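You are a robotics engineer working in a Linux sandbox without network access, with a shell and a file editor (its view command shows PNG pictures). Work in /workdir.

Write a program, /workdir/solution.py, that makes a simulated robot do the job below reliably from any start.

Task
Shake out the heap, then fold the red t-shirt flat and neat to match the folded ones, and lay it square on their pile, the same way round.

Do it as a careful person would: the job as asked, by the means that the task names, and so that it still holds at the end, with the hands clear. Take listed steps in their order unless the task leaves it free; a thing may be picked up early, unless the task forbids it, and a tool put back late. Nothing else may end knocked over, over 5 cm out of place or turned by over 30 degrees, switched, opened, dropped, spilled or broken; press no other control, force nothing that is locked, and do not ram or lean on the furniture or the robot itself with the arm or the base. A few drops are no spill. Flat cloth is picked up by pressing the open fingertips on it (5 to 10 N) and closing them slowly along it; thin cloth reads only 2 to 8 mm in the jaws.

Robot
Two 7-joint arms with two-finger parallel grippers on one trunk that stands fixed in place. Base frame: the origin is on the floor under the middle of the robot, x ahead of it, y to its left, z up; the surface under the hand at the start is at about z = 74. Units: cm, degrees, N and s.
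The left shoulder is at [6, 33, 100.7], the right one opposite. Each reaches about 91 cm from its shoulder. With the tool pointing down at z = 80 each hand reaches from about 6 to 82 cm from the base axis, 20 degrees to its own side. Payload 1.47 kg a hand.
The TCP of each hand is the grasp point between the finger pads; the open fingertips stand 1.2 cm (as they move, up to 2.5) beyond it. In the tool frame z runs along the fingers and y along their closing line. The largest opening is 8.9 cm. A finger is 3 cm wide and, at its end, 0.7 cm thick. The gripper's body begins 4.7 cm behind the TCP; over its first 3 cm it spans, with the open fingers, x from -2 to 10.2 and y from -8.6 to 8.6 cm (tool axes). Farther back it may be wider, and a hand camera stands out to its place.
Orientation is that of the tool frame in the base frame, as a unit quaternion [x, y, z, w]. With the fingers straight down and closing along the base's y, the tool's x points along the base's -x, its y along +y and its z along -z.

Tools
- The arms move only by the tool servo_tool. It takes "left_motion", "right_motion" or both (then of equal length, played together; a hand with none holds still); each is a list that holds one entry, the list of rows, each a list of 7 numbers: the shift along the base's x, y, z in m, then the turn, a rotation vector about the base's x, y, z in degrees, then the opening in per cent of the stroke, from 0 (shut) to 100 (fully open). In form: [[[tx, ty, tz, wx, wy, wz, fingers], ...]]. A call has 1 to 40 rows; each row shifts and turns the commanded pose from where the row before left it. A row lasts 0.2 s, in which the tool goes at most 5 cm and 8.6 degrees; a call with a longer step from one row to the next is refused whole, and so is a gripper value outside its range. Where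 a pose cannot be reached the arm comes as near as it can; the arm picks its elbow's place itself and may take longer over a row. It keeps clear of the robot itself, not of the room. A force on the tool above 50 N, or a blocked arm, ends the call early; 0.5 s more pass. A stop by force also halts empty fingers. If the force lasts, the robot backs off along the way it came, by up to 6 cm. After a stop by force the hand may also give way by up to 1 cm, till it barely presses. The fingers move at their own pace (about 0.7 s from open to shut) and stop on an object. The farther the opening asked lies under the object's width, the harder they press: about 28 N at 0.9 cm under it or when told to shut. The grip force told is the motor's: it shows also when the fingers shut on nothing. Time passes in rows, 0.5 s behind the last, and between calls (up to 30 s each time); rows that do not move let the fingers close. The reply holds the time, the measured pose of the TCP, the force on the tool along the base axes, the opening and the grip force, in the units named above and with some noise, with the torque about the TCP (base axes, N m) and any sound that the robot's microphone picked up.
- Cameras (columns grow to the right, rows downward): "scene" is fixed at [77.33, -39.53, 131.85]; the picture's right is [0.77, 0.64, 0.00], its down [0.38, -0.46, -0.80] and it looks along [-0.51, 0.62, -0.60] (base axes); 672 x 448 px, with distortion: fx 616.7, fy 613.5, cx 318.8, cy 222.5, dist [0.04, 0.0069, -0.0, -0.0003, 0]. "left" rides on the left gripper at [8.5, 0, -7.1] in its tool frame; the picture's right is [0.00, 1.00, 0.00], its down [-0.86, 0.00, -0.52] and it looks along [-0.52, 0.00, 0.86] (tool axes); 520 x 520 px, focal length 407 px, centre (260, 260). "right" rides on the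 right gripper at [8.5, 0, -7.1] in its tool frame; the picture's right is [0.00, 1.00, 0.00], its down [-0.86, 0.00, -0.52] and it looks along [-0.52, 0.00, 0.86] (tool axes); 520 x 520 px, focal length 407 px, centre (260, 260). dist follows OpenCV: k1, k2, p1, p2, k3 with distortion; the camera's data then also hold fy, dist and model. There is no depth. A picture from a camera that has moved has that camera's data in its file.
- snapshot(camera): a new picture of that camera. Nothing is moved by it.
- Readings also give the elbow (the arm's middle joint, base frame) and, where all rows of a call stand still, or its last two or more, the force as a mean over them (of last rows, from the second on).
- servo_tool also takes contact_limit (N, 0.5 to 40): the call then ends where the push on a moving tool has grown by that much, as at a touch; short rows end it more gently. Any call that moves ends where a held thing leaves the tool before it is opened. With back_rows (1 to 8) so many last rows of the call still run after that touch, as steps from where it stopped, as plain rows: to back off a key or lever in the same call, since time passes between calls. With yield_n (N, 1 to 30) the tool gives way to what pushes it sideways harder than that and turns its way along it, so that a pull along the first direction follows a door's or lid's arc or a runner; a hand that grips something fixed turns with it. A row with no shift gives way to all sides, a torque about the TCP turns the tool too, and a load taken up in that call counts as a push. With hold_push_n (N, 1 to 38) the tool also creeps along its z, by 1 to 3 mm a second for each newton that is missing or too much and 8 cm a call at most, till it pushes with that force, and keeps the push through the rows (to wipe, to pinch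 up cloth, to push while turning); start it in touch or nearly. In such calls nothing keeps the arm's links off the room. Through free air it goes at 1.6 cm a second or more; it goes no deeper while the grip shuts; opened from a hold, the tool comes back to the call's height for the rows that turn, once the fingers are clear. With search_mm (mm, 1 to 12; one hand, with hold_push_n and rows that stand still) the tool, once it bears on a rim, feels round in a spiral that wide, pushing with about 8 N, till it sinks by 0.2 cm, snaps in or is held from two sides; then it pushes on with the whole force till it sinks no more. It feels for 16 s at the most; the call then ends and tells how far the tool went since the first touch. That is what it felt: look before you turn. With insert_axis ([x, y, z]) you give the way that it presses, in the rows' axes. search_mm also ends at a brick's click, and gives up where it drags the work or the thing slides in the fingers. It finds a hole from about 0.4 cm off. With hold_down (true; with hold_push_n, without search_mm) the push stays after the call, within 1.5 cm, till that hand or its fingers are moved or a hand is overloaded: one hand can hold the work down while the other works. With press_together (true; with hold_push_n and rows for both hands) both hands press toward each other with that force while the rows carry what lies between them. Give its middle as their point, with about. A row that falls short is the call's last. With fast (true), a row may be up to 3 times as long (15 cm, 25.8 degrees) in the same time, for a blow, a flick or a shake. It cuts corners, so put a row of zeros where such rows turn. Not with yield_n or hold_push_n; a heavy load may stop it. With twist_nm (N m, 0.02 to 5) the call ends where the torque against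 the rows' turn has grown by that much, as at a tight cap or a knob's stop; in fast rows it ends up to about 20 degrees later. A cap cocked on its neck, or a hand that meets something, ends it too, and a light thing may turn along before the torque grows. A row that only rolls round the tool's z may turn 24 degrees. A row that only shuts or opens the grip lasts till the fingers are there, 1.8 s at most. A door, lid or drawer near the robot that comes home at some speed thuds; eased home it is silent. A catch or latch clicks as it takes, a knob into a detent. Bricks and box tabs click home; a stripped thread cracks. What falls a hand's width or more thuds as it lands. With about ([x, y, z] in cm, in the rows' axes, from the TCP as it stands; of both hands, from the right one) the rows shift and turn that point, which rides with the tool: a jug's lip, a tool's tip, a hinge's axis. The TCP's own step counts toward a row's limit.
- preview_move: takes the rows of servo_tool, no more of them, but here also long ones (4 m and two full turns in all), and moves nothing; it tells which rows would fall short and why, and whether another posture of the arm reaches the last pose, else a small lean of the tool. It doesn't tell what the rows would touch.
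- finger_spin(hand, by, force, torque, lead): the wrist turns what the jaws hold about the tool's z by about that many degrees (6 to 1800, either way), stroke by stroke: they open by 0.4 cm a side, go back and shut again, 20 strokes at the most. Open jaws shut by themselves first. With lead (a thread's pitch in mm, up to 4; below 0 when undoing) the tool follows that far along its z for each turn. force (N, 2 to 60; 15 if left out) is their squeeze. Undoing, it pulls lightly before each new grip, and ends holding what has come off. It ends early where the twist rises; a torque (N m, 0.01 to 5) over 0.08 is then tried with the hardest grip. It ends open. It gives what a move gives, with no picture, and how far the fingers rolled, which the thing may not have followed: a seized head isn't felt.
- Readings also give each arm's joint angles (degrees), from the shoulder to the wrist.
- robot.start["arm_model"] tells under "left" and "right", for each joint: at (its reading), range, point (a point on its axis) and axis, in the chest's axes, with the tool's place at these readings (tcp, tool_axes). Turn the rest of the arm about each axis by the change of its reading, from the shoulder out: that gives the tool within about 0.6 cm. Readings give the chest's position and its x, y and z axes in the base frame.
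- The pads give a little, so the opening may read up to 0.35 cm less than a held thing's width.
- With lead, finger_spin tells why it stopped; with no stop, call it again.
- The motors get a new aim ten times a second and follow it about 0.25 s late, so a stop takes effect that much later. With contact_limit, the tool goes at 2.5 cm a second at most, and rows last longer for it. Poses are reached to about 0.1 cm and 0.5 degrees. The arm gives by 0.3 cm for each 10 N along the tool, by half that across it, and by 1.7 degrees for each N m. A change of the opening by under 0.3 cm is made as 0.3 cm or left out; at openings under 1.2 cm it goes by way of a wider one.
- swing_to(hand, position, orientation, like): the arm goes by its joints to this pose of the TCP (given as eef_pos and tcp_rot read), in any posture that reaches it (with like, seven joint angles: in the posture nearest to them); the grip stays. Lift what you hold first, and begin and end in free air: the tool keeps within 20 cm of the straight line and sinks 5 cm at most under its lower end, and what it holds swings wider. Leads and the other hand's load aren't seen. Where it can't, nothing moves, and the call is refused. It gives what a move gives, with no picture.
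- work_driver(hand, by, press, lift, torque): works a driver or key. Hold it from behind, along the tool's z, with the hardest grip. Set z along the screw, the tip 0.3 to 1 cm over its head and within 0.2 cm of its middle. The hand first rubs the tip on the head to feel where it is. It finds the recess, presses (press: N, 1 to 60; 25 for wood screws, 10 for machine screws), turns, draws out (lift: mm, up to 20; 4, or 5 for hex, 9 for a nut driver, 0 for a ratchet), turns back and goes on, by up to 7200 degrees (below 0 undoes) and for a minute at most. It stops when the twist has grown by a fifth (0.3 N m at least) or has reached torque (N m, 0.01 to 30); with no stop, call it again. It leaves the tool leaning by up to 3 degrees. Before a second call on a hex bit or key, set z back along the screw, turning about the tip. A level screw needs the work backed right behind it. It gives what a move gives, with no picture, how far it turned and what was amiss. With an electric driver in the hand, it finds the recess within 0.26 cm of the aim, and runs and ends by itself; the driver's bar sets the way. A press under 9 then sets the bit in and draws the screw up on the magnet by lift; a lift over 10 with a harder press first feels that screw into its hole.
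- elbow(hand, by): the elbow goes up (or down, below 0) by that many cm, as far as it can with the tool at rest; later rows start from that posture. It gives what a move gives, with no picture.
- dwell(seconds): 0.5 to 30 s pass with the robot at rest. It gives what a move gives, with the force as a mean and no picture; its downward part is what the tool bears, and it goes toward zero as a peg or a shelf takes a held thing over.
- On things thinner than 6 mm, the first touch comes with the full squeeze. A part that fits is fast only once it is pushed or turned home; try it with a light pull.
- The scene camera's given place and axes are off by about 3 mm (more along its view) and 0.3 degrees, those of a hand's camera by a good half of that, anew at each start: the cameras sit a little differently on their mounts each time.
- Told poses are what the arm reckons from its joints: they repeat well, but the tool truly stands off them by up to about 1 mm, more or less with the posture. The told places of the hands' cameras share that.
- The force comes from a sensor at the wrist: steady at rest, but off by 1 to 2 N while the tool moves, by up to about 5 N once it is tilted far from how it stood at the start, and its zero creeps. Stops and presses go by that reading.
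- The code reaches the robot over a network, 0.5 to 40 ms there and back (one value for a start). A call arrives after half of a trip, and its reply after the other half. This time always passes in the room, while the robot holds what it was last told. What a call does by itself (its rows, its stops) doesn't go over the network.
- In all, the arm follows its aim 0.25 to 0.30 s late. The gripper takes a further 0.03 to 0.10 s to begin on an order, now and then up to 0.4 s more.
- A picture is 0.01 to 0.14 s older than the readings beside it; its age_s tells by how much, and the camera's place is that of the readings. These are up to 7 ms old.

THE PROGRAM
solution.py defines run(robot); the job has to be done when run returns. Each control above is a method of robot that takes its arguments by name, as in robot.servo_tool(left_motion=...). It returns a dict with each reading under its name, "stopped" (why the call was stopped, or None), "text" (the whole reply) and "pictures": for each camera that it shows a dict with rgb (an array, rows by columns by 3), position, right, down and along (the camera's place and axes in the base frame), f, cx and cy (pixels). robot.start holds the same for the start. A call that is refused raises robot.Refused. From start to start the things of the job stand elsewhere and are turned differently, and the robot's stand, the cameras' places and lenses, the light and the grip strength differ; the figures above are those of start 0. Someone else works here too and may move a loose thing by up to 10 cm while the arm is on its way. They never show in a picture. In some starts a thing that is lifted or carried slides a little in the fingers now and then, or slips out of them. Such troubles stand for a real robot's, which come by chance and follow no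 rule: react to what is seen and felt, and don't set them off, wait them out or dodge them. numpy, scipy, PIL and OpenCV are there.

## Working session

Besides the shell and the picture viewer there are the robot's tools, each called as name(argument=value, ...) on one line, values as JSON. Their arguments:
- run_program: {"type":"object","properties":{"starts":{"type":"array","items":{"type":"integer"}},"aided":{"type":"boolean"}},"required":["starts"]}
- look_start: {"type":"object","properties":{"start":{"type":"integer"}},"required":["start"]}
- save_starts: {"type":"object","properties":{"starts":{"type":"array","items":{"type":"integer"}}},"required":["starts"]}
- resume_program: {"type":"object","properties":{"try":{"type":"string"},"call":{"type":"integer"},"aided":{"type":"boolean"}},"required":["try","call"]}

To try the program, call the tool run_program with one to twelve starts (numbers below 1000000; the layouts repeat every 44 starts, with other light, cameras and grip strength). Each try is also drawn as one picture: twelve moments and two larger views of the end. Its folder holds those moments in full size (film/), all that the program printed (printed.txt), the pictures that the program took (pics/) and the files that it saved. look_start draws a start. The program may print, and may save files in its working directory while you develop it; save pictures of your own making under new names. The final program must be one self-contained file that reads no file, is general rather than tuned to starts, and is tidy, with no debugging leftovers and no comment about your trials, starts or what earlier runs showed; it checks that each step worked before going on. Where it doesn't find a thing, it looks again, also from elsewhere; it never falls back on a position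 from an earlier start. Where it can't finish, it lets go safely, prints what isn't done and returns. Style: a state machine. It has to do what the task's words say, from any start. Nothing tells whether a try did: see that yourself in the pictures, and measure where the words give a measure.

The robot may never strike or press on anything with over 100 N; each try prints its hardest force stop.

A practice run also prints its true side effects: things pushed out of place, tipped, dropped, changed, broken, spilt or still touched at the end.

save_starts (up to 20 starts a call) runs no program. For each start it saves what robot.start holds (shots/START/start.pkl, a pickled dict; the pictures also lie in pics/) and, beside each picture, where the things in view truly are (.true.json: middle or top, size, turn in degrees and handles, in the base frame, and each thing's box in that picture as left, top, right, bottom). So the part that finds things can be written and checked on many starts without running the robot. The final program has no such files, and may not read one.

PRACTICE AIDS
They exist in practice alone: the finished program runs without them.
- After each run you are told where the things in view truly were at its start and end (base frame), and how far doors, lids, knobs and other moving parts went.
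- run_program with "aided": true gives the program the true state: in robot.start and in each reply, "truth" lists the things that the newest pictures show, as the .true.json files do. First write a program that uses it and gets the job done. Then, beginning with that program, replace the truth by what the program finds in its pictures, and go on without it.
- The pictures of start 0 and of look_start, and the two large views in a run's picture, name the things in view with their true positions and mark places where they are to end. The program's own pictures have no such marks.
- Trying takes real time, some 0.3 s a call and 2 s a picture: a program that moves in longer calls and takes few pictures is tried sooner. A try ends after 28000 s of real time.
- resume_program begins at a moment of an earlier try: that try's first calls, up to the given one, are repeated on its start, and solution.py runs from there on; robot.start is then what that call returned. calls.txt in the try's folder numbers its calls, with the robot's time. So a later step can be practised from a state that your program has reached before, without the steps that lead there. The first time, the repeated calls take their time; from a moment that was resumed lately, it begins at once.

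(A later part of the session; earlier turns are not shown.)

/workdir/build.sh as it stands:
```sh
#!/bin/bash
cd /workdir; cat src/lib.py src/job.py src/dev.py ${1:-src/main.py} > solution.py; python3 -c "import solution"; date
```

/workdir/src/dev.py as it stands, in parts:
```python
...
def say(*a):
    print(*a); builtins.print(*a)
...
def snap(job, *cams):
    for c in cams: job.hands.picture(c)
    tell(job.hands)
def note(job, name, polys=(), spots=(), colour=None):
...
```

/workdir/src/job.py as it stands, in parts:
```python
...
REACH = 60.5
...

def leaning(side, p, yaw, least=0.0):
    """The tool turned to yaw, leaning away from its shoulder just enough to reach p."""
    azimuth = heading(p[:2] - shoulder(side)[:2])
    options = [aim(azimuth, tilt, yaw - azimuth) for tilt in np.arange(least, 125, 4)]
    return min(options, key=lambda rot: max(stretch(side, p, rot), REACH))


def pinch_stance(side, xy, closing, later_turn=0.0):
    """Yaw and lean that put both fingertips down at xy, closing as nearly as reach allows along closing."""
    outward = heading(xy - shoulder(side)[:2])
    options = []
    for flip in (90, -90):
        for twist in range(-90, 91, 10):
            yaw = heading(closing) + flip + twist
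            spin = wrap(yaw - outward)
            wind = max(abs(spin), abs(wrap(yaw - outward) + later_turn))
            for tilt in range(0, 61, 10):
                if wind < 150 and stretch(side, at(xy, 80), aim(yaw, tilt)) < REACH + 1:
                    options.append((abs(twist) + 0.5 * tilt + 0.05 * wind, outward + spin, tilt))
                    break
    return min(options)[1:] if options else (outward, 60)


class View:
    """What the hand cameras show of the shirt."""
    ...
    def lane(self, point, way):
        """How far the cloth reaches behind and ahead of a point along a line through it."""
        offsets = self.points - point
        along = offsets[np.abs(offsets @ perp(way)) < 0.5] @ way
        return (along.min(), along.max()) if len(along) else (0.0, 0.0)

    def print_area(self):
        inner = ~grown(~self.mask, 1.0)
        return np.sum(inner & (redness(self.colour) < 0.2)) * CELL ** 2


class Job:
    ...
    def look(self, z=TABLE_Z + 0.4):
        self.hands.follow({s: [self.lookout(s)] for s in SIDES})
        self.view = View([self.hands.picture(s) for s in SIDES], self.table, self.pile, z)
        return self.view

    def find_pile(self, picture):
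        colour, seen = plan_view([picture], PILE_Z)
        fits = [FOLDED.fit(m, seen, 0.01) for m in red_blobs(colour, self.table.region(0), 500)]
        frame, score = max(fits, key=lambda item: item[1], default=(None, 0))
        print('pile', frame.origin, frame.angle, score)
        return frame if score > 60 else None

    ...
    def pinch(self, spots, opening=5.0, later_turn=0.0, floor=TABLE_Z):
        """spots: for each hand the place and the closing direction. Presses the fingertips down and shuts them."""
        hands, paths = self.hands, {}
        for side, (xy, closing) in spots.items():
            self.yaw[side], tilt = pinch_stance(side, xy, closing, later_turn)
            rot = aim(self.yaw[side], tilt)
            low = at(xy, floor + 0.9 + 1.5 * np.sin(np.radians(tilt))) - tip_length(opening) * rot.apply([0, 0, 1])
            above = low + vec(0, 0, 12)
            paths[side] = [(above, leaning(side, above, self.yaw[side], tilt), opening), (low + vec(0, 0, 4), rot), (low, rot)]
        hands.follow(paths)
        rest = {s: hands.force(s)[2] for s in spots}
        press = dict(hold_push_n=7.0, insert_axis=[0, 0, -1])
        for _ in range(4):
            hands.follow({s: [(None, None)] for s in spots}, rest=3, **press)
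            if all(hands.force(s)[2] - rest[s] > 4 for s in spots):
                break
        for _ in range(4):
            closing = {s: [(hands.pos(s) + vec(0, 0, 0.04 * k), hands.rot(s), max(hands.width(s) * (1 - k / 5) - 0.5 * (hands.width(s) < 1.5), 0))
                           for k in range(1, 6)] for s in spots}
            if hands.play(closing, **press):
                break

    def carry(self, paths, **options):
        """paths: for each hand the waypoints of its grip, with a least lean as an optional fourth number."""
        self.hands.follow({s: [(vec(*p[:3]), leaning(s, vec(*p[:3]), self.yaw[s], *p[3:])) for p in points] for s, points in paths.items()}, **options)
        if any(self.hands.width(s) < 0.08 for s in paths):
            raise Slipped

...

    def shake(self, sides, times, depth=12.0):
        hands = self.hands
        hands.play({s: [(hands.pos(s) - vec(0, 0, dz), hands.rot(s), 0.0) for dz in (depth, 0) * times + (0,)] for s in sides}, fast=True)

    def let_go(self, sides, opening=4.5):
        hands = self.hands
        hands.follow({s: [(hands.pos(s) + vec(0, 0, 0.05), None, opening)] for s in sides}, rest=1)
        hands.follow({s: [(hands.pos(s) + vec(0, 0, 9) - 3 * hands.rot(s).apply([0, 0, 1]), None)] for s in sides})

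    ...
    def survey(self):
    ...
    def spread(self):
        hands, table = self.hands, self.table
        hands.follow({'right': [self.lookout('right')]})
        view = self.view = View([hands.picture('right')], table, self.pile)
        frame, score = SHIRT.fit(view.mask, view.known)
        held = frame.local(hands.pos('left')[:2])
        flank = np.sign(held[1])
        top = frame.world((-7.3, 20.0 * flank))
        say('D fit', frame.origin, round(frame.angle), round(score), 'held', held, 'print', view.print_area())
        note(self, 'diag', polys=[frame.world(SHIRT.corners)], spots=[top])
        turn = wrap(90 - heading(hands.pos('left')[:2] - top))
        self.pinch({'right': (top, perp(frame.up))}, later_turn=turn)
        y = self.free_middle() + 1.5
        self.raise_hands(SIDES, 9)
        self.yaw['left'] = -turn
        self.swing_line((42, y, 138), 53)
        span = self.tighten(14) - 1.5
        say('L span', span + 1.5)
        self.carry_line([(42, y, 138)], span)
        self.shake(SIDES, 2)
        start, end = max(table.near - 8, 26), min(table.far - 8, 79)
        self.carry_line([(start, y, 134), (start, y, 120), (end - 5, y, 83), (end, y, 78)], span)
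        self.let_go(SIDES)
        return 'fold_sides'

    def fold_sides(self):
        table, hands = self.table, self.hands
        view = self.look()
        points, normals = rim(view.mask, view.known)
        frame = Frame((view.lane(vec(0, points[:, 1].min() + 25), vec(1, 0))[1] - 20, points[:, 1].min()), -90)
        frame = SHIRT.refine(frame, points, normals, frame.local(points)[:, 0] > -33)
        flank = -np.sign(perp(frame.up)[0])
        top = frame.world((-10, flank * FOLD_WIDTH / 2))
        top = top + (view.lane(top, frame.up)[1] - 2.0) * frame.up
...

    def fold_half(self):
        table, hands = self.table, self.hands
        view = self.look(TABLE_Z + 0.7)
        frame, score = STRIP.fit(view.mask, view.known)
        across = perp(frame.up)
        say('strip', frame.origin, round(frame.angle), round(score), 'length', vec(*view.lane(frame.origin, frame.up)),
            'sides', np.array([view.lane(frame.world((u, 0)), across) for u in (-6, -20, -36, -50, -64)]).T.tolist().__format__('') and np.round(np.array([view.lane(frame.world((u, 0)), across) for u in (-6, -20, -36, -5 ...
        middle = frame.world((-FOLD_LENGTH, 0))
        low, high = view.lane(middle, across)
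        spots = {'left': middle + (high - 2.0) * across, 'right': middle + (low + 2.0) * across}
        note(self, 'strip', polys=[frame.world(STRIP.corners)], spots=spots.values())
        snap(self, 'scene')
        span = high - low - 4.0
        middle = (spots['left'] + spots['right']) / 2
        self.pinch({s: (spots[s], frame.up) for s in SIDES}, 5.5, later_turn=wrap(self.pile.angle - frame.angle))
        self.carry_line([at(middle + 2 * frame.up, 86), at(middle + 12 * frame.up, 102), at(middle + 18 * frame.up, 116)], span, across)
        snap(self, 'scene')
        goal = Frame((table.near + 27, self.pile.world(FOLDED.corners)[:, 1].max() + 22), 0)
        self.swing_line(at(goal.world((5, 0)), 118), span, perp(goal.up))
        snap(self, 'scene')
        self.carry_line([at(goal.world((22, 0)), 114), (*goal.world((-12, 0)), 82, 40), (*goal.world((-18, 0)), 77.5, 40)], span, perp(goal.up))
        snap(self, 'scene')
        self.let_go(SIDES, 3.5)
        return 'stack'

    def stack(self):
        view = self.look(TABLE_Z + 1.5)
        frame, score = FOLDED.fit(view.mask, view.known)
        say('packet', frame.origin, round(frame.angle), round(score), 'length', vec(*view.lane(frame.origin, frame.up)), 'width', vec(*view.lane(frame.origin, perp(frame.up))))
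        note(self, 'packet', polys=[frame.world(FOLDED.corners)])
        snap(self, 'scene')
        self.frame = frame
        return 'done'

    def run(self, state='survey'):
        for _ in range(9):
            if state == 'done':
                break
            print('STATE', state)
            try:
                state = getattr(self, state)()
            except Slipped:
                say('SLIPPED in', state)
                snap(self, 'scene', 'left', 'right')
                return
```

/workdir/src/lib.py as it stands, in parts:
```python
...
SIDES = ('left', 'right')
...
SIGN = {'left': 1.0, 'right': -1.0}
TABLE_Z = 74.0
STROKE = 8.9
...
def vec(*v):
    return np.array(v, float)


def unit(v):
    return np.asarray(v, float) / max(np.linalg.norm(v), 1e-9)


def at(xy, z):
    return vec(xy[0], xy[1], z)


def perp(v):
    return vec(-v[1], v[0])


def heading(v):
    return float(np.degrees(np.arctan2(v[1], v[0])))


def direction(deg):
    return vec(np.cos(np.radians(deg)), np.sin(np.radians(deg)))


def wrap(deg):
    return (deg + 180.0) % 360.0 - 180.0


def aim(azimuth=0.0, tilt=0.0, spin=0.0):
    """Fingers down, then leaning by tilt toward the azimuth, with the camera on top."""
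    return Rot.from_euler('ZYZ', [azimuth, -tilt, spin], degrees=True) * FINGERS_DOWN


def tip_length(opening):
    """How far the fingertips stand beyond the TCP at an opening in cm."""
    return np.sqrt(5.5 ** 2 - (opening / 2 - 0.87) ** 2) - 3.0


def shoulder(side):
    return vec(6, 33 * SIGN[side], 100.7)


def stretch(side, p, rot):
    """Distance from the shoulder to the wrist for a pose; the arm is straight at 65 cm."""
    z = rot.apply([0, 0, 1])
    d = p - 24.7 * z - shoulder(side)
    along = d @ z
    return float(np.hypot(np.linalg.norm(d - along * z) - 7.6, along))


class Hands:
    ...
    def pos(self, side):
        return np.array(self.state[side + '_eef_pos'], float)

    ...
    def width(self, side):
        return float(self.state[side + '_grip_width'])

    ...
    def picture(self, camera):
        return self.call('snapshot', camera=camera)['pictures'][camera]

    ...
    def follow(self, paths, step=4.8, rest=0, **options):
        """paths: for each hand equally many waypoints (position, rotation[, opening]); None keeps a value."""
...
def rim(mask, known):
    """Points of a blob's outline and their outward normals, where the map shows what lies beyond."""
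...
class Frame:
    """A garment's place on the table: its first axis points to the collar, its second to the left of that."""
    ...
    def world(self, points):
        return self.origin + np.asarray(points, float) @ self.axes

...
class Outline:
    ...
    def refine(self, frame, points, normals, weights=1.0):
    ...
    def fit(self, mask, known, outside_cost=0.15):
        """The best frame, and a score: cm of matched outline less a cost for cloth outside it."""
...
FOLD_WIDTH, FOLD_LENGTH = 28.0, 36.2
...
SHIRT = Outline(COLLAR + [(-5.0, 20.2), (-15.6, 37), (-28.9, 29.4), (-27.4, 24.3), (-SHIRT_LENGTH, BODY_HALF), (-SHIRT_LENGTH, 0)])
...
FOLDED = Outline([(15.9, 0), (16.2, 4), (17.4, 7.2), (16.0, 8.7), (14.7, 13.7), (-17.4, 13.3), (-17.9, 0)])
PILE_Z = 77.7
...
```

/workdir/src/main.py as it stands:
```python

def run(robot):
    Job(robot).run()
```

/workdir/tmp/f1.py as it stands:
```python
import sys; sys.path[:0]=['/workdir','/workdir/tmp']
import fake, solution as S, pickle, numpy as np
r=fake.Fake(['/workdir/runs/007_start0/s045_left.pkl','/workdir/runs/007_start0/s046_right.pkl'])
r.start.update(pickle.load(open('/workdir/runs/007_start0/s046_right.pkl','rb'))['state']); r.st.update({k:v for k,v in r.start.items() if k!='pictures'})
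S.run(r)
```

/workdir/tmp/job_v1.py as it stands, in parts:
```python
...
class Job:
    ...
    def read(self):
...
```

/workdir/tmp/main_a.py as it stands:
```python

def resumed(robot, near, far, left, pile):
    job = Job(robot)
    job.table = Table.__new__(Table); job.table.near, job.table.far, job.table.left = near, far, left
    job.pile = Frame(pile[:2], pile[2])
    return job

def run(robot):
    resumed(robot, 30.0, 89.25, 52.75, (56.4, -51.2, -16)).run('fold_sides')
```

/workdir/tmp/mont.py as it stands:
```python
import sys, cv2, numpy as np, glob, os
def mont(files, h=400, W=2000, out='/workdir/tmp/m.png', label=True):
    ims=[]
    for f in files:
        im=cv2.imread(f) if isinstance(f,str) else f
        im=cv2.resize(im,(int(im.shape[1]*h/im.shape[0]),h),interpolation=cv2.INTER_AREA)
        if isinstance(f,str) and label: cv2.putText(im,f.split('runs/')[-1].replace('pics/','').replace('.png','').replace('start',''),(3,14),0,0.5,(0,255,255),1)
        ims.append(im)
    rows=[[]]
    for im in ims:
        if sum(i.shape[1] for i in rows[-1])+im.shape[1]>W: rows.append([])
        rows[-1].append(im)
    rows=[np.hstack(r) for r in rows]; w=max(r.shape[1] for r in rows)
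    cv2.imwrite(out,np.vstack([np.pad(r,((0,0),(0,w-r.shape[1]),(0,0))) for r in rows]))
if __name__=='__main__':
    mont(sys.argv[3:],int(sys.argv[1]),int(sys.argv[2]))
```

View /workdir/tmp/m.png

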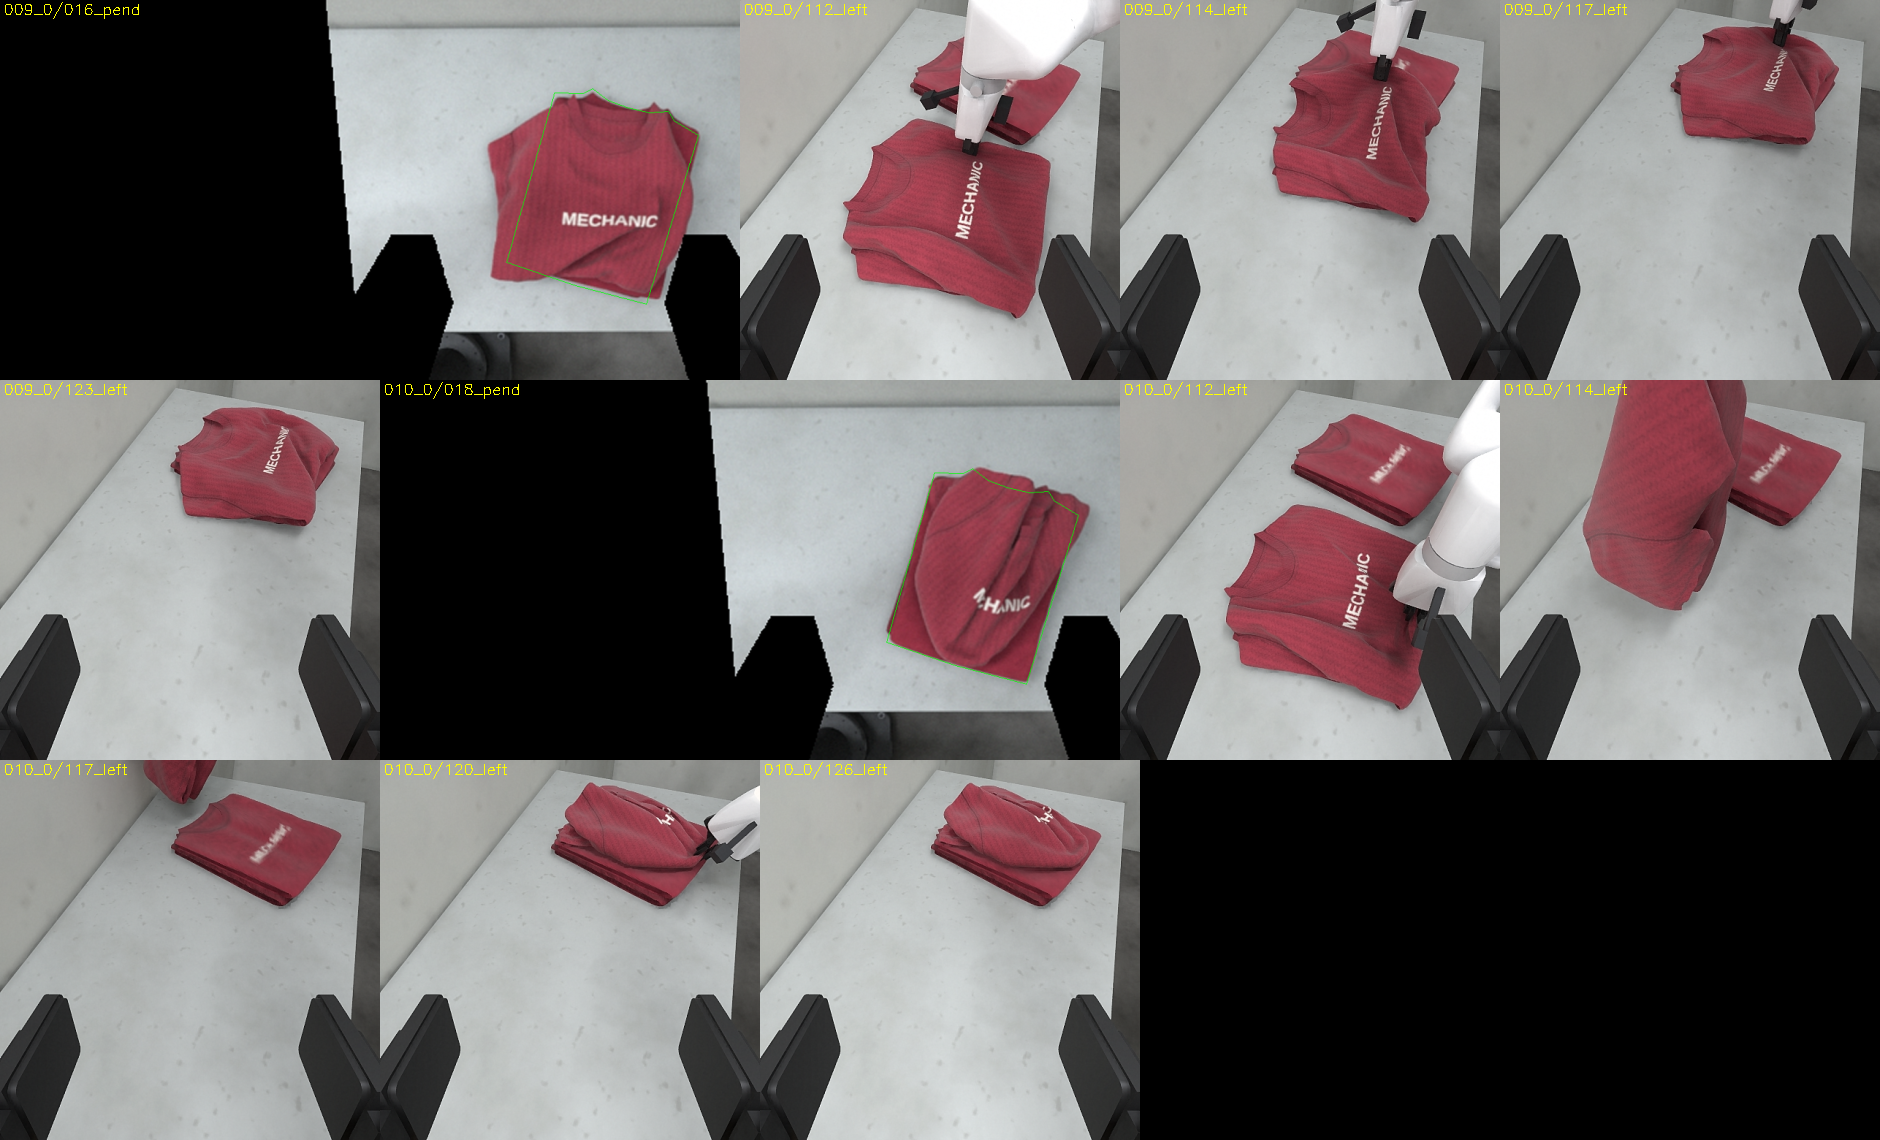

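```bash
cd /workdir; cat > tmp/main_c.py <<'E'

def piles(job, tag):
    hands = job.hands
    hands.follow({'right': [(vec(job.table.near + 17, -42, 133), aim(0, 40), STROKE)]})
    pic = hands.picture('right')
    job.pile = job.find_pile(pic) or job.pile
    say(tag, job.pile.origin, round(job.pile.angle, 1), [(t['centre'], t['yaw'], t['tilt']) for t in hands.state.get('truth') or [] if 'folded' in t['name']])
    job.view = View([pic], job.table, None, PILE_Z)
    note(job, 'p' + tag, polys=[job.pile.world(FOLDED.corners)])

def push(job, flank, by):
    hands, pile = job.hands, job.pile
    yaw = pile.angle + 90 * flank
    rot = aim(yaw, 0)
    a, b = pile.world((-1, 19.5 * flank)), pile.world((-1, (15.5 - by) * flank))
    z = TABLE_Z + 0.6 + tip_length(STROKE)
    hands.follow({'right': [(at(a, z + 12), rot, STROKE), (at(a, z), rot)]})
    for k in range(1, 4):
        hands.follow({'right': [(at(a + (b - a) * k / 3, z), rot)]}, step=1.5)
    snap(job, 'left')
    hands.follow({'right': [(at(b + 2 * unit(a - b), z), rot), (at(b + 2 * unit(a - b), z + 12), rot)]})

def run(robot):
    job = Job(robot)
    job.survey()
    hands = job.hands
    hands.follow({'left': [(vec(50, 12, 112), aim(-70, 65))]})
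    piles(job, 'before')
    push(job, -1, 10)
    piles(job, 'pushed')
    push(job, 1, 10)
    piles(job, 'back')
    rot = aim(job.pile.angle, 0)
    p = at(job.pile.origin, PILE_Z + 0.5 + tip_length(STROKE))
    hands.follow({'right': [(p + vec(0, 0, 10), rot, STROKE), (p, rot)]})
    press = dict(hold_push_n=8.0, insert_axis=[0, 0, -1])
    hands.follow({'right': [(None, None)]}, rest=5, **press)
    hands.follow({'right': [(hands.pos('right') + vec(-3, 3, 0), aim(job.pile.angle + 10, 0))]}, step=1.0, **press)
    snap(job, 'left')
    hands.follow({'right': [(hands.pos('right') + vec(0, 0, 12), None)]})
    piles(job, 'pressed')
E
./build.sh tmp/main_c.py
```

```text
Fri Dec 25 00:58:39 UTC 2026
```

run_program(starts=[0], aided=true)

```text
start 0: the program ran to its end; ended at 51 s after 30 calls; force stops 0; side effects: none; picture: runs/011_start0/film.png
truly, at the start (base frame, cm): red work t-shirt middle [50.7, -3.7, 78.4], its own corners (two of the hem, then the upper outer ends) [[41.3, -4.5, 74.3], [51.7, -1.9, 74.2], [42.6, -16.2, 75.2], [43.8, 2.2, 74.1]], the middle of its top edge [61.6, -6.9, 74.4], 12% lying open; folded red t-shirt middle [56.4, -51.2, 76.9], turned -106.0 degrees; folded red t-shirt middle [57.9, -50.5, 74.9], turned -109.0 degrees
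truly, at the end (base frame, cm): red work t-shirt middle [50.7, -3.7, 78.4], its own corners (two of the hem, then the upper outer ends) [[41.3, -4.5, 74.3], [51.7, -1.9, 74.2], [42.6, -16.2, 75.2], [43.8, 2.2, 74.1]], the middle of its top edge [61.6, -6.9, 74.4], 12% lying open
before [ 56.3 -51.5] -16.5 []
pushed [ 58.7 -41.8] -14.1 []
back [ 56.4 -52.2] -13.5 []
pressed [ 54.6 -50.5] -9.9 []
```

```bash
cd /workdir; cut -c1-120 runs/011_start0/log.txt | grep -v "^==" | tail -52; python3 tmp/mont.py 380 2000 runs/011_start0/0*.png $(ls runs/011_start0/pics/*left.png | tail -3)
```

```text
     l [ 50.   11.9 112. ] F[ 0.2 -0.8 -0.3] w8.87 j[ 72 -37 -52 136  42  31 -84]
#6 servo n=1  t=11.1 (+1.5, wall 1/6) 
     r [ 46.9 -42.1 133.1] F[-1.2  0.4 -2.1] w8.87 j[ -4 -29  -8 100   5  70 -13]
#7 snap right
pile [ 56.3 -51.5] -16.512707406986152 116.12419656410043
before [ 56.3 -51.5] -16.5 []
#8 servo n=17  t=16.0 (+4.9, wall 2/9) 
     r [ 49.8 -69.8  75.8] F[-0.1 -0.2 -0.1] w8.87 j[-30  36 -10 104   9  40  60]
#9 servo n=4  t=17.3 (+1.3, wall 1/10) 
     r [ 51.  -65.4  75.9] F[-0.9 -1.9  1.3] w8.87 j[-26  34 -10 108   9  40  65]
#10 servo n=4  t=18.7 (+1.4, wall 2/12) 
     r [ 52.5 -60.9  75.7] F[-0.5 -2.1  0.9] w8.87 j[-22  32 -10 111   9  38  70]
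#11 servo n=4  t=20.8 (+2.1, wall 2/14) 
     r [ 53.7 -56.5  75.6] F[-0.4 -0.3 -0.2] w8.87 j[-18  30  -8 114   6  36  76]
#12 snap left
#13 servo n=4  t=23.0 (+2.2, wall 1/15) 
     r [ 53.1 -58.3  87.8] F[-0.3 -0.2  0.2] w8.87 j[-19  18 -10 109   4  53  75]
#14 servo n=14  t=26.3 (+3.3, wall 2/17) 
     r [ 47. -42. 133.] F[-0.7  0.3 -2.1] w8.87 j[  4 -30 -13 100   0  70 -10]
#15 snap right
pile [ 58.7 -41.8] -14.079640652436495 117.15980507231575
pushed [ 58.7 -41.8] -14.1 []
#16 servo n=14  t=30.6 (+4.3, wall 2/19) 
     r [ 62.5 -22.7  75.9] F[-0.1 -0.4 -0.3] w8.87 j[ 20  37 -10 103  10  42 -72]
#17 servo n=4  t=31.9 (+1.3, wall 1/20) 
     r [ 61.3 -27.1  75.8] F[0.7 1.3 0.2] w8.87 j[ 16  34 -11 108   9  39 -76]
#18 servo n=4  t=33.3 (+1.4, wall 1/22) 
     r [ 60.3 -31.8  75.8] F[0.1 2.  1.9] w8.87 j[ 12  32 -11 111  10  38 -81]
#19 servo n=4  t=34.6 (+1.3, wall 1/23) 
     r [ 59.1 -36.2  75.7] F[0.7 2.1 1.2] w8.87 j[  7  30 -11 114  10  36 -86]
#20 snap left
#21 servo n=4  t=36.8 (+2.2, wall 1/25) 
     r [ 59.6 -34.3  87.7] F[-0.1 -0.4  0. ] w8.87 j[ 10  18 -12 109   5  53 -81]
#22 servo n=11  t=40.4 (+3.6, wall 2/26) 
     r [ 47.  -42.  133.1] F[-1.2  0.1 -2.3] w8.87 j[ -2 -29  -9 100   4  70 -12]
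#23 snap right
pile [ 56.4 -52.2] -13.455657721611459 117.60331821856533
back [ 56.4 -52.2] -13.5 []
#24 servo n=13  t=43.8 (+3.4, wall 1/28) 
     r [ 56.4 -52.3  79.3] F[-0.4 -0.5 -0.2] w8.87 j[ -9  27 -13 112   8  42 -13]
#25 servo n=6 {'hold_push_n': 8.0, 'insert_axis': [0, 0, -1]} t=45.5 (+1.7, wall 2/30) 
     r [ 56.4 -52.3  78.7] F[-2.6  0.4  7.3] w8.91 j[ -9  28 -12 112   9  41 -14]
#26 servo n=5 {'hold_push_n': 8.0, 'insert_axis': [0, 0, -1]} t=47.1 (+1.6, wall 2/32) 
     r [ 53.8 -49.5  78.7] F[ 3.4 -3.5  6.3] w8.98 j[ -8  22 -11 121   6  37 -20]
#27 snap left
#28 servo n=3  t=48.4 (+1.3, wall 1/34) 
     r [ 53.3 -49.3  90.2] F[-0.3 -0.1 -0.1] w8.87 j[ -7  10 -12 116   3  54 -17]
#29 servo n=10  t=50.9 (+2.5, wall 1/35) 
     r [ 47.  -41.9 132.9] F[-0.5  0.4 -1.8] w8.87 j[ -4 -29  -8 100   5  69 -13]
#30 snap right
pile [ 54.6 -50.5] -9.916576425565438 117.29570598556165
pressed [ 54.6 -50.5] -9.9 []
```

View /workdir/tmp/m.png

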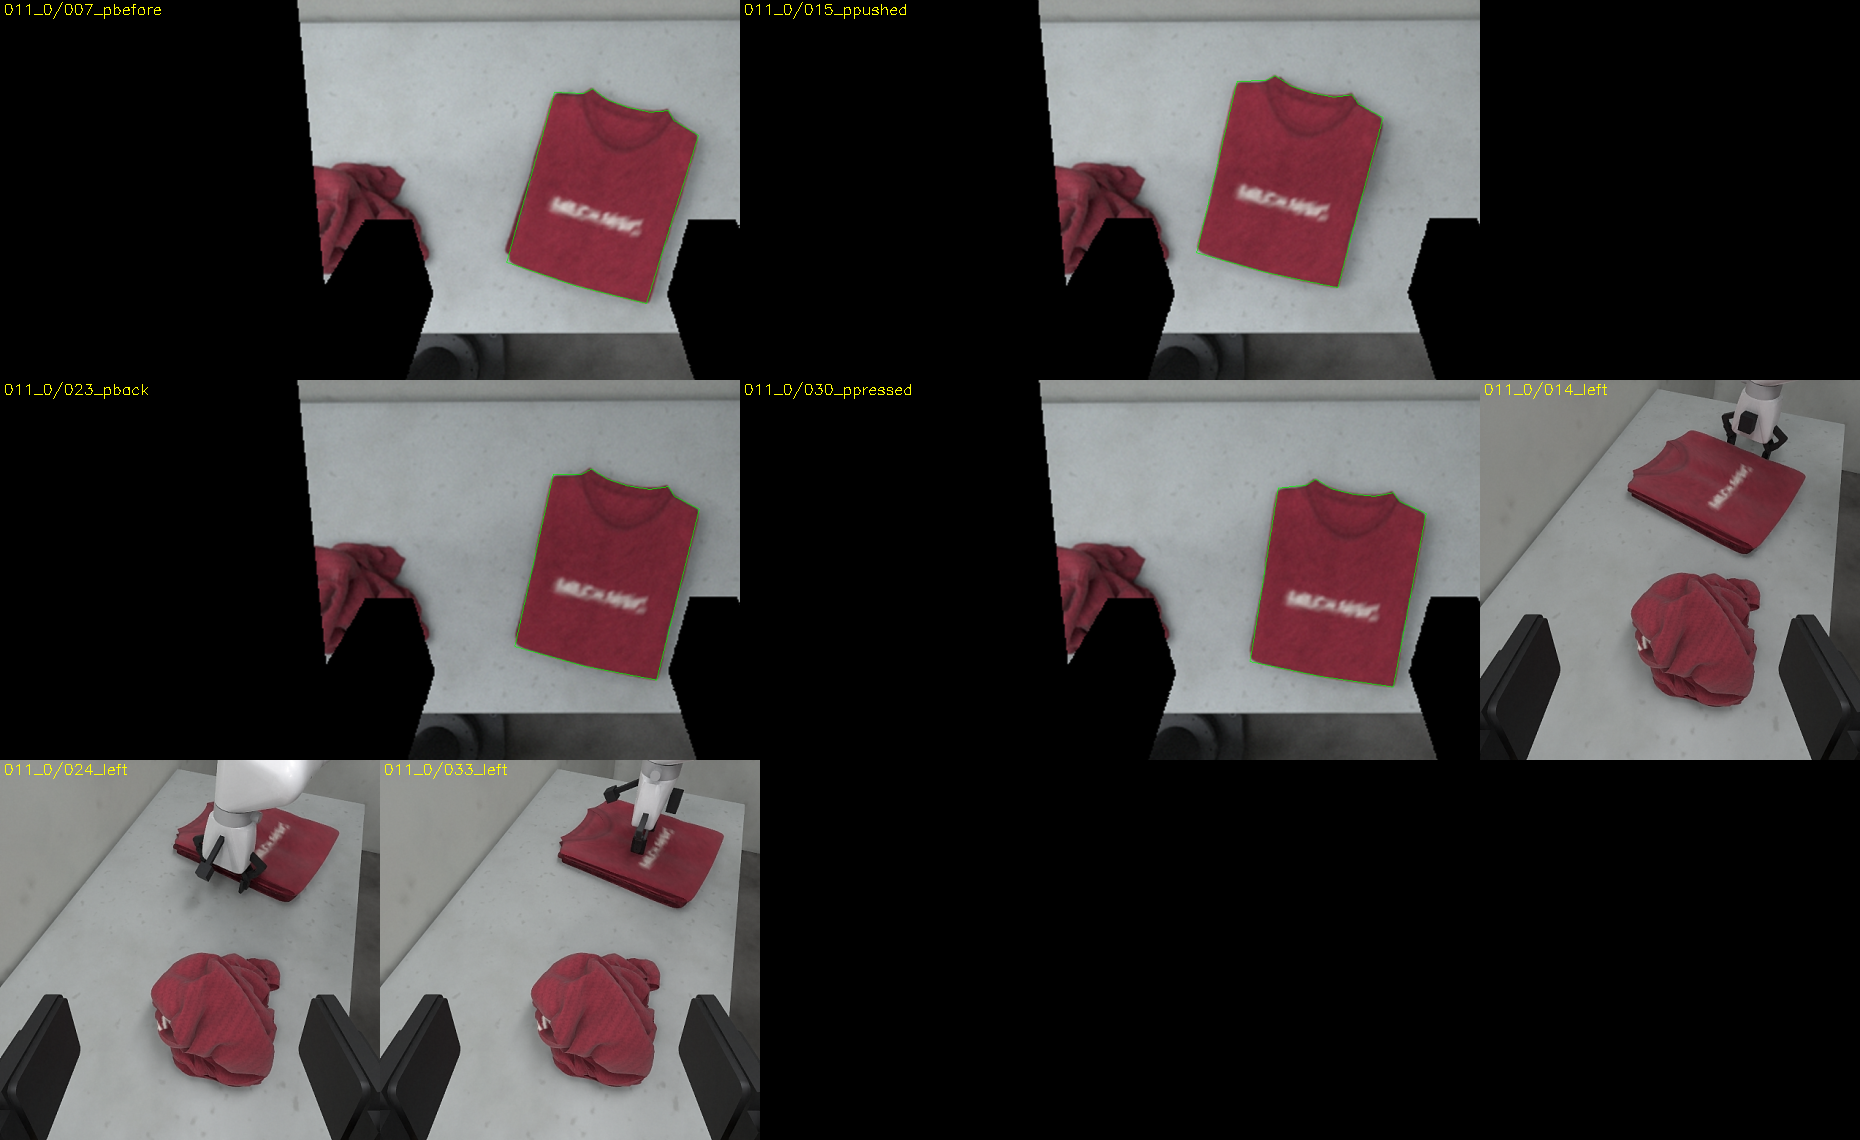

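```bash
cd /workdir; cp src/job.py tmp/job_v2.py; python3 - <<'E'
s=open('src/job.py').read()
a=s.index("def leaning("); b=s.index("def pinch_stance")
s=s[:a]+'''def leaning(side, p, yaw, lean=(0.0, 0.0)):
    """The tool turned to yaw with its fingers leaning by lean (degrees toward x and y), and outward as far as reach needs."""
    outward = unit(p[:2] - shoulder(side)[:2])
    leans = [lean + extra * outward for extra in np.arange(0, 110, 3)]
    options = [aim(heading(v), np.linalg.norm(v), yaw - heading(v)) for v in leans]
    return min(options, key=lambda rot: max(stretch(side, p, rot), REACH))


'''+s[b:]
s=s.replace("leaning(side, above, self.yaw[side], tilt)","leaning(side, above, self.yaw[side], tilt * direction(self.yaw[side]))")
a=s.index("    def carry(self"); b=s.index("    def shake(self")
s=s[:a]+'''    def carry(self, paths, lean=None, **options):
        """paths: for each hand the waypoints of its grip; lean: for each hand how its fingers are to lean."""
        lean = lean or {}
        self.hands.follow({s: [(vec(*p), leaning(s, vec(*p), self.yaw[s], lean.get(s, (0, 0)))) for p in points] for s, points in paths.items()}, **options)
        if any(self.hands.width(s) < 0.08 for s in paths):
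            raise Slipped

    def held_line(self):
        """The way from the right hand's grip to the left one's."""
        return (self.hands.pos('left') - self.hands.pos('right'))[:2]

    def carry_line(self, middles, span, across=vec(0, 1), **options):
        """Carries the held edge, which runs from the right hand along across, through the given places of its middle."""
        self.carry({s: [vec(*m) + at(SIGN[s] * span / 2 * across, 0) for m in middles] for s in SIDES}, **options)

    def swing_line(self, middle, span, across=vec(0, 1), lean=None):
        """Takes the held edge to a new middle and turns it, and the hands with it, till it runs along across."""
        hands, lean = self.hands, lean or {}
        start, angle = (hands.pos('left') + hands.pos('right')) / 2, heading(self.held_line())
        turn = wrap(heading(across) - angle)
        paths = {s: [] for s in SIDES}
        for t in np.linspace(0, 1, 2 + int(abs(turn) / 15))[1:]:
            for side in SIDES:
                p = start + t * (middle - start) + at(SIGN[side] * span / 2 * direction(angle + t * turn), 0)
                paths[side].append((p, leaning(side, p, self.yaw[side] + t * turn, lean.get(side, (0, 0)))))
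        hands.follow(paths)
        for side in SIDES:
            self.yaw[side] += turn

    def raise_hands(self, sides, by):
        self.carry({s: [self.hands.pos(s) + vec(0, 0, by)] for s in sides})

    def tighten(self, most, force=3.5):
        """Draws the hands apart till the cloth between them is taut; returns their distance."""
        hands, across = self.hands, at(unit(self.held_line()), 0)
        hands.follow({s: [(hands.pos(s) + SIGN[s] * most / 2 * across, None)] for s in SIDES}, contact_limit=force)
        return float(np.linalg.norm(self.held_line()))

'''+s[b:]
s=s.replace("self.swing_line((42, y, 138), 53)","self.swing_line(vec(42, y, 138), 53)")
s=s.replace("""        self.let_go(SIDES)
        return 'fold_sides'
""","""        self.let_go(SIDES)
        return 'fold_half'
""")
a=s.index("    def fold_sides(self"); b=s.index("    def run(self")
s=s[:a]+'''    def fold_half(self):
        table, hands = self.table, self.hands
        view = self.look()
        points, normals = rim(view.mask, view.known)
        frame = Frame((view.lane(vec(0, points[:, 1].min() + 25), vec(1, 0))[1] - 20, points[:, 1].min()), -90)
        frame = SHIRT.refine(frame, points, normals, frame.local(points)[:, 0] > -33)
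        low, high = view.lane(frame.world((-55, 0)), perp(frame.up))
        up = unit(frame.origin - frame.world((-55, (low + high) / 2 + 1.0)))
        across = perp(up)
        middle = frame.origin - FOLD_LENGTH * up
        low, high = view.lane(middle, across)
        spots = {'left': middle + (high - 2.0) * across, 'right': middle + (low + 2.0) * across}
        span = high - low - 4.0
        say('L fit', frame.origin, round(frame.angle), round(heading(up)), 'length', vec(*view.lane(frame.origin, up)), 'sides', vec(low, high), 'print', view.print_area())
        note(self, 'flat', polys=[frame.world(SHIRT.corners)], spots=spots.values())
        middle = (spots['left'] + spots['right']) / 2
        goal = Frame((table.near + 4, min(table.left - 27, 20)), 0)
        self.pinch({s: (spots[s], up) for s in SIDES}, 5.0, later_turn=wrap(goal.angle - heading(up)))
        self.carry_line([at(middle + 2 * up, 86), at(middle + 8 * up, 102), at(middle + 10 * up, 116)], span + 0.5, across)
        snap(self, 'scene')
        self.swing_line(at(goal.world((18, 0)), 118), span + 0.5, perp(goal.up))
        span = self.tighten(5, 2.5) - 0.5
        say('H span', round(span, 1))
        snap(self, 'scene')
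        self.carry_line([at(goal.world((40, 0)), 116)], span, perp(goal.up))
        self.carry_line([at(goal.world((32, 0)), 106), at(goal.world((6, 0)), 82), at(goal.origin, 77.5)], span, perp(goal.up), lean={s: 25 * goal.up for s in SIDES})
        snap(self, 'scene')
        self.let_go(SIDES, 3.5)
        return 'fold_sides'

    def fold_sides(self):
        table, hands = self.table, self.hands
        view = self.look(TABLE_Z + 0.7)
        points, normals = rim(view.mask, view.known)
        near = points[points[:, 0] < points[:, 0].min() + 8]
        frame = Frame((points[:, 0].min() + FOLD_LENGTH, (near[:, 1].min() + near[:, 1].max()) / 2), 0)
        local = frame.local(points)
        frame = SHIRT.refine(frame, points, normals, (local[:, 0] > -8) & (np.abs(local[:, 1]) < 19))
        ends = [frame.world((0, v)) + view.lane(frame.world((0, v)), frame.up)[0] * frame.up for v in (-14, 14)]
        up = -perp(unit(ends[1] - ends[0]))
        line = frame.origin - FOLD_WIDTH / 2 * perp(up)
        low, high = view.lane(line, up)
        spots = {'left': line + (low + 2.0) * up, 'right': line + (high - 2.2) * up}
        span = high - low - 4.2
        say('half', frame.origin, round(frame.angle), round(heading(up)), 'line', vec(low, high), 'sides', vec(*view.lane(frame.origin - 32 * up, perp(up))))
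        note(self, 'half', polys=[frame.world(SHIRT.corners)], spots=spots.values())
        snap(self, 'scene')
        goal, floor = Frame((54, -16), -25), TABLE_Z
        self.pinch({s: (spots[s], perp(up)) for s in SIDES}, 5.0, later_turn=wrap(goal.angle - heading(up)))
        middle = (spots['left'] + spots['right']) / 2
        lean = {'left': vec(0, -25), 'right': vec(0, 0)}
        self.carry_line([at(middle + 2 * perp(up), 86), at(middle + 8 * perp(up), 104)], span + 0.3, -up, lean=lean)
        u = -FOLD_LENGTH / 2 + 2.0 + span / 2
        place = lambda s, h: at(goal.world((u, s - FOLD_WIDTH / 2)), floor + h)
        self.swing_line(place(0, 57), span + 0.3, -goal.up, lean)
        span = self.tighten(4, 2.5) - 0.5
        say('P span', round(span, 1))
        snap(self, 'scene')
        self.carry_line([place(4, 52), place(18, 37), place(30, 28), place(35, 27)], span, -goal.up, lean=lean)
        snap(self, 'scene')
        self.carry_line([place(25, 27), place(12, 18), place(4, 7), place(1.5, 4)], span, -goal.up)
        snap(self, 'scene')
        self.let_go(SIDES, 3.5)
        return 'check'

    def check(self):
        view = self.look(TABLE_Z + 1.5)
        frame, score = FOLDED.fit(view.mask, view.known)
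        say('packet', frame.origin, round(frame.angle), round(score), 'length', vec(*view.lane(frame.origin, frame.up)),
            'width', [vec(*view.lane(frame.world((u, 0)), perp(frame.up))) for u in (-15, 0, 12)])
        note(self, 'packet', polys=[frame.world(FOLDED.corners)])
        snap(self, 'scene')
        self.hands.follow({'left': [(vec(45, 15, 100), aim(-65, 80))]})
        snap(self, 'left')
        return 'done'

'''+s[b:]
open('src/job.py','w').write(s)
E
sed -i "s/run('fold_sides')/run('fold_half')/" tmp/main_a.py; ./build.sh tmp/main_a.py; cd tmp/w; rm -f *; python3 ../f1.py
```

```text
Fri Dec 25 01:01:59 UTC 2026
L fit [ 63.1 -21. ] -85 -88 length [-66.3  -2.2] sides [-24.4  19.7] print 34.1875
H span 45.1
   REACH left [37. 43. 80.] 15.7
   REACH left [34. 43. 78.] 13.4
   REACH left [34. 43. 78.] 13.4
   REACH left [34. 43. 78.] 13.4
   REACH left [34. 43. 81.] 12.6
   REACH left [33. 43. 85.] 12.9
   REACH left [33. 43. 89.] 14.3
half [ 74.4 -16.6] -66 -60 line [-49.5  -4.8] sides [-35.1  26.8]
P span 44.3
packet [56.2 31.8] -2 -224 length [-17.7  25.3] width [array([-48.8,  13. ]), array([-53.4,  13.4]), array([-50.5,  13.8])]
```

```bash
cd /workdir; python3 - <<'E'
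s=open('src/job.py').read()
s=s.replace("""    leans = [lean + extra * outward for extra in np.arange(0, 110, 3)]
""","""    leans = [lean + extra * outward for extra in sorted(range(-45, 110, 3), key=abs)]
""")
s=s.replace("key=lambda rot: max(stretch(side, p, rot), REACH))","key=lambda rot: abs(stretch(side, p, rot) - np.clip(stretch(side, p, rot), 19.0, REACH)))")
open('src/job.py','w').write(s)
E
./build.sh tmp/main_a.py; cd tmp/w; rm -f *; time python3 ../f1.py
```

```text
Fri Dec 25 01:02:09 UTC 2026
L fit [ 63.1 -21. ] -85 -88 length [-66.3  -2.2] sides [-24.4  19.7] print 34.1875
H span 45.1
half [ 74.4 -16.6] -66 -60 line [-49.5  -4.8] sides [-35.1  26.8]
P span 44.3
packet [56.2 31.8] -2 -224 length [-17.7  25.3] width [array([-48.8,  13. ]), array([-53.4,  13.4]), array([-50.5,  13.8])]
real	0m0.630s
user	0m0.758s
sys	0m0.088s
```

resume_program(try="007_start0", call=46, aided=true)

```text
start 0: the program ran to its end; ended at 166 s after 39 calls; force stops 0; side effects: none; picture: runs/012_start0/film.png
truly, at the start (base frame, cm): red work t-shirt middle [50.7, -3.7, 78.4], its own corners (two of the hem, then the upper outer ends) [[41.3, -4.5, 74.3], [51.7, -1.9, 74.2], [42.6, -16.2, 75.2], [43.8, 2.2, 74.1]], the middle of its top edge [61.6, -6.9, 74.4], 12% lying open; folded red t-shirt middle [56.4, -51.2, 76.9], turned -106.0 degrees; folded red t-shirt middle [57.9, -50.5, 74.9], turned -109.0 degrees
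truly, at the end (base frame, cm): red work t-shirt middle [51.5, -15.5, 75.4], its own corners (two of the hem, then the upper outer ends) [[62.9, -18.0, 75.0], [60.9, -21.8, 74.6], [61.6, -13.3, 75.0], [54.2, -22.7, 74.1]], the middle of its top edge [68.9, -24.6, 74.2], 30% lying open
L fit [ 63.1 -20.9] -85 -88 length [-66.5  -2. ] sides [-24.4  19.6] print 34.0625
H span 43.8
half [69.7 22.5] 2 0 line [-37.1  -2.4] sides [-26.6  21.9]
P span 31.4
packet [ 53.5 -17.4] -23 87 length [-19.6  16.5] width [array([-12.8,  12.1]), array([-13.5,  13.6]), array([-13.7,  13.7])]
```

```bash
cd /workdir; python3 tmp/mont.py 380 2000 runs/012_start0/0*.png runs/012_start0/pics/*scene.png $(ls runs/012_start0/pics/*left.png | tail -1); grep -E "STOP|==|^     [lr] " runs/012_start0/log.txt | cut -c1-135 | sed 's/  */ /g' | awk 'NR>6' | head -90
```

```text
 r [39.5 14.6 76.5] F[-1. -1.8 6.4] w5.03 j[ 16 49 48 98 -44 53 79]
 l [79. 15.8 77.1] F[ 0.3 -0.1 6.5] w0.41 j[ -1 61 24 67 -40 40 38]
 r [39.6 14.6 76.7] F[ 0.1 -1.5 7.2] w0.37 j[ 16 49 48 98 -44 53 79]
 l [ 79.8 5.9 115.1] F[-0.4 -0.1 -1.3] w0.37 j[ -3 36 36 67 -34 33 40]
 r [ 39.5 4.3 115.5] F[ 0.8 0.1 -1. ] w0.37 j[ -7 18 70 75 -17 98 57]
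== H [[81.1, 12.8, 84.6], [39.9, 8.6, 84.1]] S [[33.9, 4.9, 88.2], [86.7, 6.2, 90.9]] N [62.9, 4.3, 79.7] open 0.1 top 115.4
 l [ 52. 40.3 118. ] F[ 0. -0.4 -0.7] w0.37 j[-28 2 20 79 -1 99 81]
 r [ 52. -0.2 118.1] F[-0.1 0.2 -1.4] w0.37 j[-18 30 82 69 -35 93 -35]
#10 servo n=1 {'contact_limit': 2.5} t=125.7 (+1.7, wall 8/75) STOP stopped in row 1 (right hand): the force on the tool changed by as 
 l [ 52.1 42.2 117.9] F[ 0.1 -2.2 -0.5] w0.37 j[-29 3 19 78 -1 99 79]
 r [ 52. -2.1 118. ] F[-0.2 2.7 -1. ] w0.37 j[-25 29 87 72 -34 92 -36]
== H [[45.5, 39.2, 85.5], [47.5, 0.1, 87.0]] S [[52.2, -5.5, 90.7], [52.7, 45.9, 91.2]] N [52.1, 21.7, 82.1] open 0.09 top 117.5
 l [ 74. 41.8 115.9] F[ 0.3 -0.9 -1.2] w0.37 j[-22 22 19 70 -9 60 87]
 r [ 74. -2. 115.9] F[-1. 1.6 -2.6] w0.37 j[-15 44 71 65 -58 57 -41]
 l [34. 41.9 77.9] F[ 1.3 -1.9 3.4] w0.37 j[-24 -11 7 168 29 19 45]
 r [34. -1.8 77.7] F[-0.3 1.6 -1.5] w0.37 j[-16 23 68 144 -83 40 31]
== H [[58.2, 40.6, 74.4], [59.6, 0.1, 74.2]] S [[55.7, -7.8, 74.1], [55.9, 47.9, 74.1]] N [67.9, 22.1, 74.2] open 0.52 top 77.5
 l [34. 41.9 77.7] F[0. 0. 0.2] w3.43 j[-24 -10 7 168 29 19 45]
 r [34. -1.8 77.7] F[-0.8 0. -1.4] w3.43 j[-16 23 68 144 -83 40 31]
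 l [33.5 42.2 89.7] F[0.4 0.3 0.1] w3.43 j[-32 -36 9 162 18 50 54]
 r [32.6 -1.8 89.4] F[-0.6 0. -1.7] w3.43 j[-56 29 117 145 -63 55 14]
 l [ 47. 30.7 133. ] F[ 0.4 0.1 -0.2] w8.87 j[ -7 -31 7 102 4 69 0]
 r [ 47. -7.3 133. ] F[-1.2 0.5 -1.9] w8.87 j[-72 19 136 82 -48 88 53]
== half H [[58.2, 40.6, 74.4], [59.5, 0.2, 74.2]] S [[55.5, -7.7, 74.1], [55.8, 48.0, 74.1]] N [67.9, 22.1, 74.2] open 0.53 top 77.2
== H [[58.2, 40.6, 74.4], [59.5, 0.2, 74.2]] S [[55.5, -7.7, 74.1], [55.8, 48.0, 74.1]] N [67.9, 22.1, 74.2] open 0.53 top 77.2
 l [34.4 8.8 77.1] F[ 0.3 0.2 -0.5] w5.0 j[ -4 7 42 149 -12 26 48]
 r [64.7 8.6 77.2] F[-0.5 -0.4 -0.7] w5.0 j[-122 -65 142 61 33 56 24]
 l [34.5 8.8 76.7] F[-0.9 0.8 6.6] w5.03 j[ -3 8 41 149 -14 25 50]
 r [64.7 8.7 76.8] F[-1.6 -0.7 6.5] w5.03 j[-122 -66 142 61 34 55 24]
 l [34.6 8.8 77. ] F[0.1 1.9 7.3] w0.51 j[ -3 8 42 149 -13 25 50]
 r [64.8 8.8 77. ] F[-0.9 0.6 7.4] w0.44 j[-122 -66 142 61 34 55 24]
 l [ 34.3 17. 103.7] F[ 2.7 -0.3 -1.1] w0.48 j[ -9 -39 17 141 36 78 -5]
 r [ 65. 16.4 103.3] F[-2.5 0.7 -1.5] w0.44 j[-113 -43 137 69 40 44 21]
 l [ 33.3 -21.9 131.1] F[ 1.5 -1. -0.9] w0.44 j[10 15 63 65 -6 69 44]
 r [ 61.4 -34.9 131. ] F[-1.8 0.2 -2.5] w0.41 j[-120 -8 109 67 12 80 16]
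#26 servo n=1 {'contact_limit': 2.5} t=151.2 (+1.2, wall 7/199) STOP stopped in row 1 (right hand): the force on the tool changed by as
 l [ 32.9 -21.6 131.1] F[ 3.2 -1.6 -0.8] w0.44 j[ 9 14 63 67 -5 68 44]
 r [ 61.9 -35. 131. ] F[-3.6 1.3 -2.1] w0.41 j[-124 -11 109 64 16 82 14]
== H [[50.9, -37.0, 94.8], [56.6, -32.7, 117.7]] S [[52.6, -33.9, 109.6], [50.4, -29.5, 83.3]] N [64.7, -35.8, 117.3] open 0.08 top 13
 l [ 47.8 10. 101. ] F[ 2.1 -1.1 -0.7] w0.44 j[-20 -8 37 121 33 62 -23]
 r [ 76.3 -3.2 101. ] F[-2.8 0.5 -1.8] w0.41 j[-128 -49 129 65 46 53 28]
== H [[63.8, -16.2, 76.5], [71.1, -1.7, 87.7]] S [[67.2, -3.6, 79.2], [54.7, -22.0, 74.2]] N [79.3, -4.4, 87.2] open 0.22 top 100.6
 l [ 33.7 -20.4 78.2] F[1.1 0.4 1.2] w0.44 j[ 30 47 42 93 -37 55 60]
 r [ 62.2 -33.6 77.9] F[-1.2 -0.2 0.9] w0.41 j[-139 -44 131 104 42 51 -3]
== H [[62.9, -18.0, 75.0], [60.9, -21.9, 74.6]] S [[61.6, -13.3, 75.0], [54.2, -22.7, 74.1]] N [68.9, -24.6, 74.2] open 0.28 top 79.5
 l [ 33.7 -20.4 78. ] F[-0.1 0. 0.4] w3.54 j[ 30 47 41 93 -37 55 60]
 r [ 62.2 -33.7 78. ] F[-0.2 -0.2 -0.3] w3.54 j[-139 -44 131 104 42 52 -3]
 l [ 33.6 -20.4 90. ] F[-0.1 0.3 -0.1] w3.54 j[ 27 38 48 88 -30 68 56]
 r [ 62.2 -33.7 90.1] F[-0.4 -0.1 -0.5] w3.54 j[-133 -34 122 100 32 64 3]
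 l [ 47. 30.8 133. ] F[ 0.1 -0.1 -0.2] w8.84 j[ -7 -31 6 101 4 70 -1]
 r [ 47. -7.3 133. ] F[-0.5 0. -1.8] w8.87 j[-46 -34 53 84 20 77 14]
== packet H [[62.9, -18.0, 75.0], [60.9, -21.8, 74.6]] S [[61.6, -13.3, 75.0], [54.2, -22.7, 74.1]] N [68.9, -24.6, 74.2] open 0.3 top 
== H [[62.9, -18.0, 75.0], [60.9, -21.8, 74.6]] S [[61.6, -13.3, 75.0], [54.2, -22.7, 74.1]] N [68.9, -24.6, 74.2] open 0.3 top 79.4
 l [45. 14.9 99.9] F[ 0.5 -1. -0.3] w8.84 j[ 82 -76 -76 163 29 -1 -102]
== H [[62.9, -18.0, 75.0], [60.9, -21.8, 74.6]] S [[61.6, -13.3, 75.0], [54.2, -22.7, 74.1]] N [68.9, -24.6, 74.2] open 0.3 top 79.4
```

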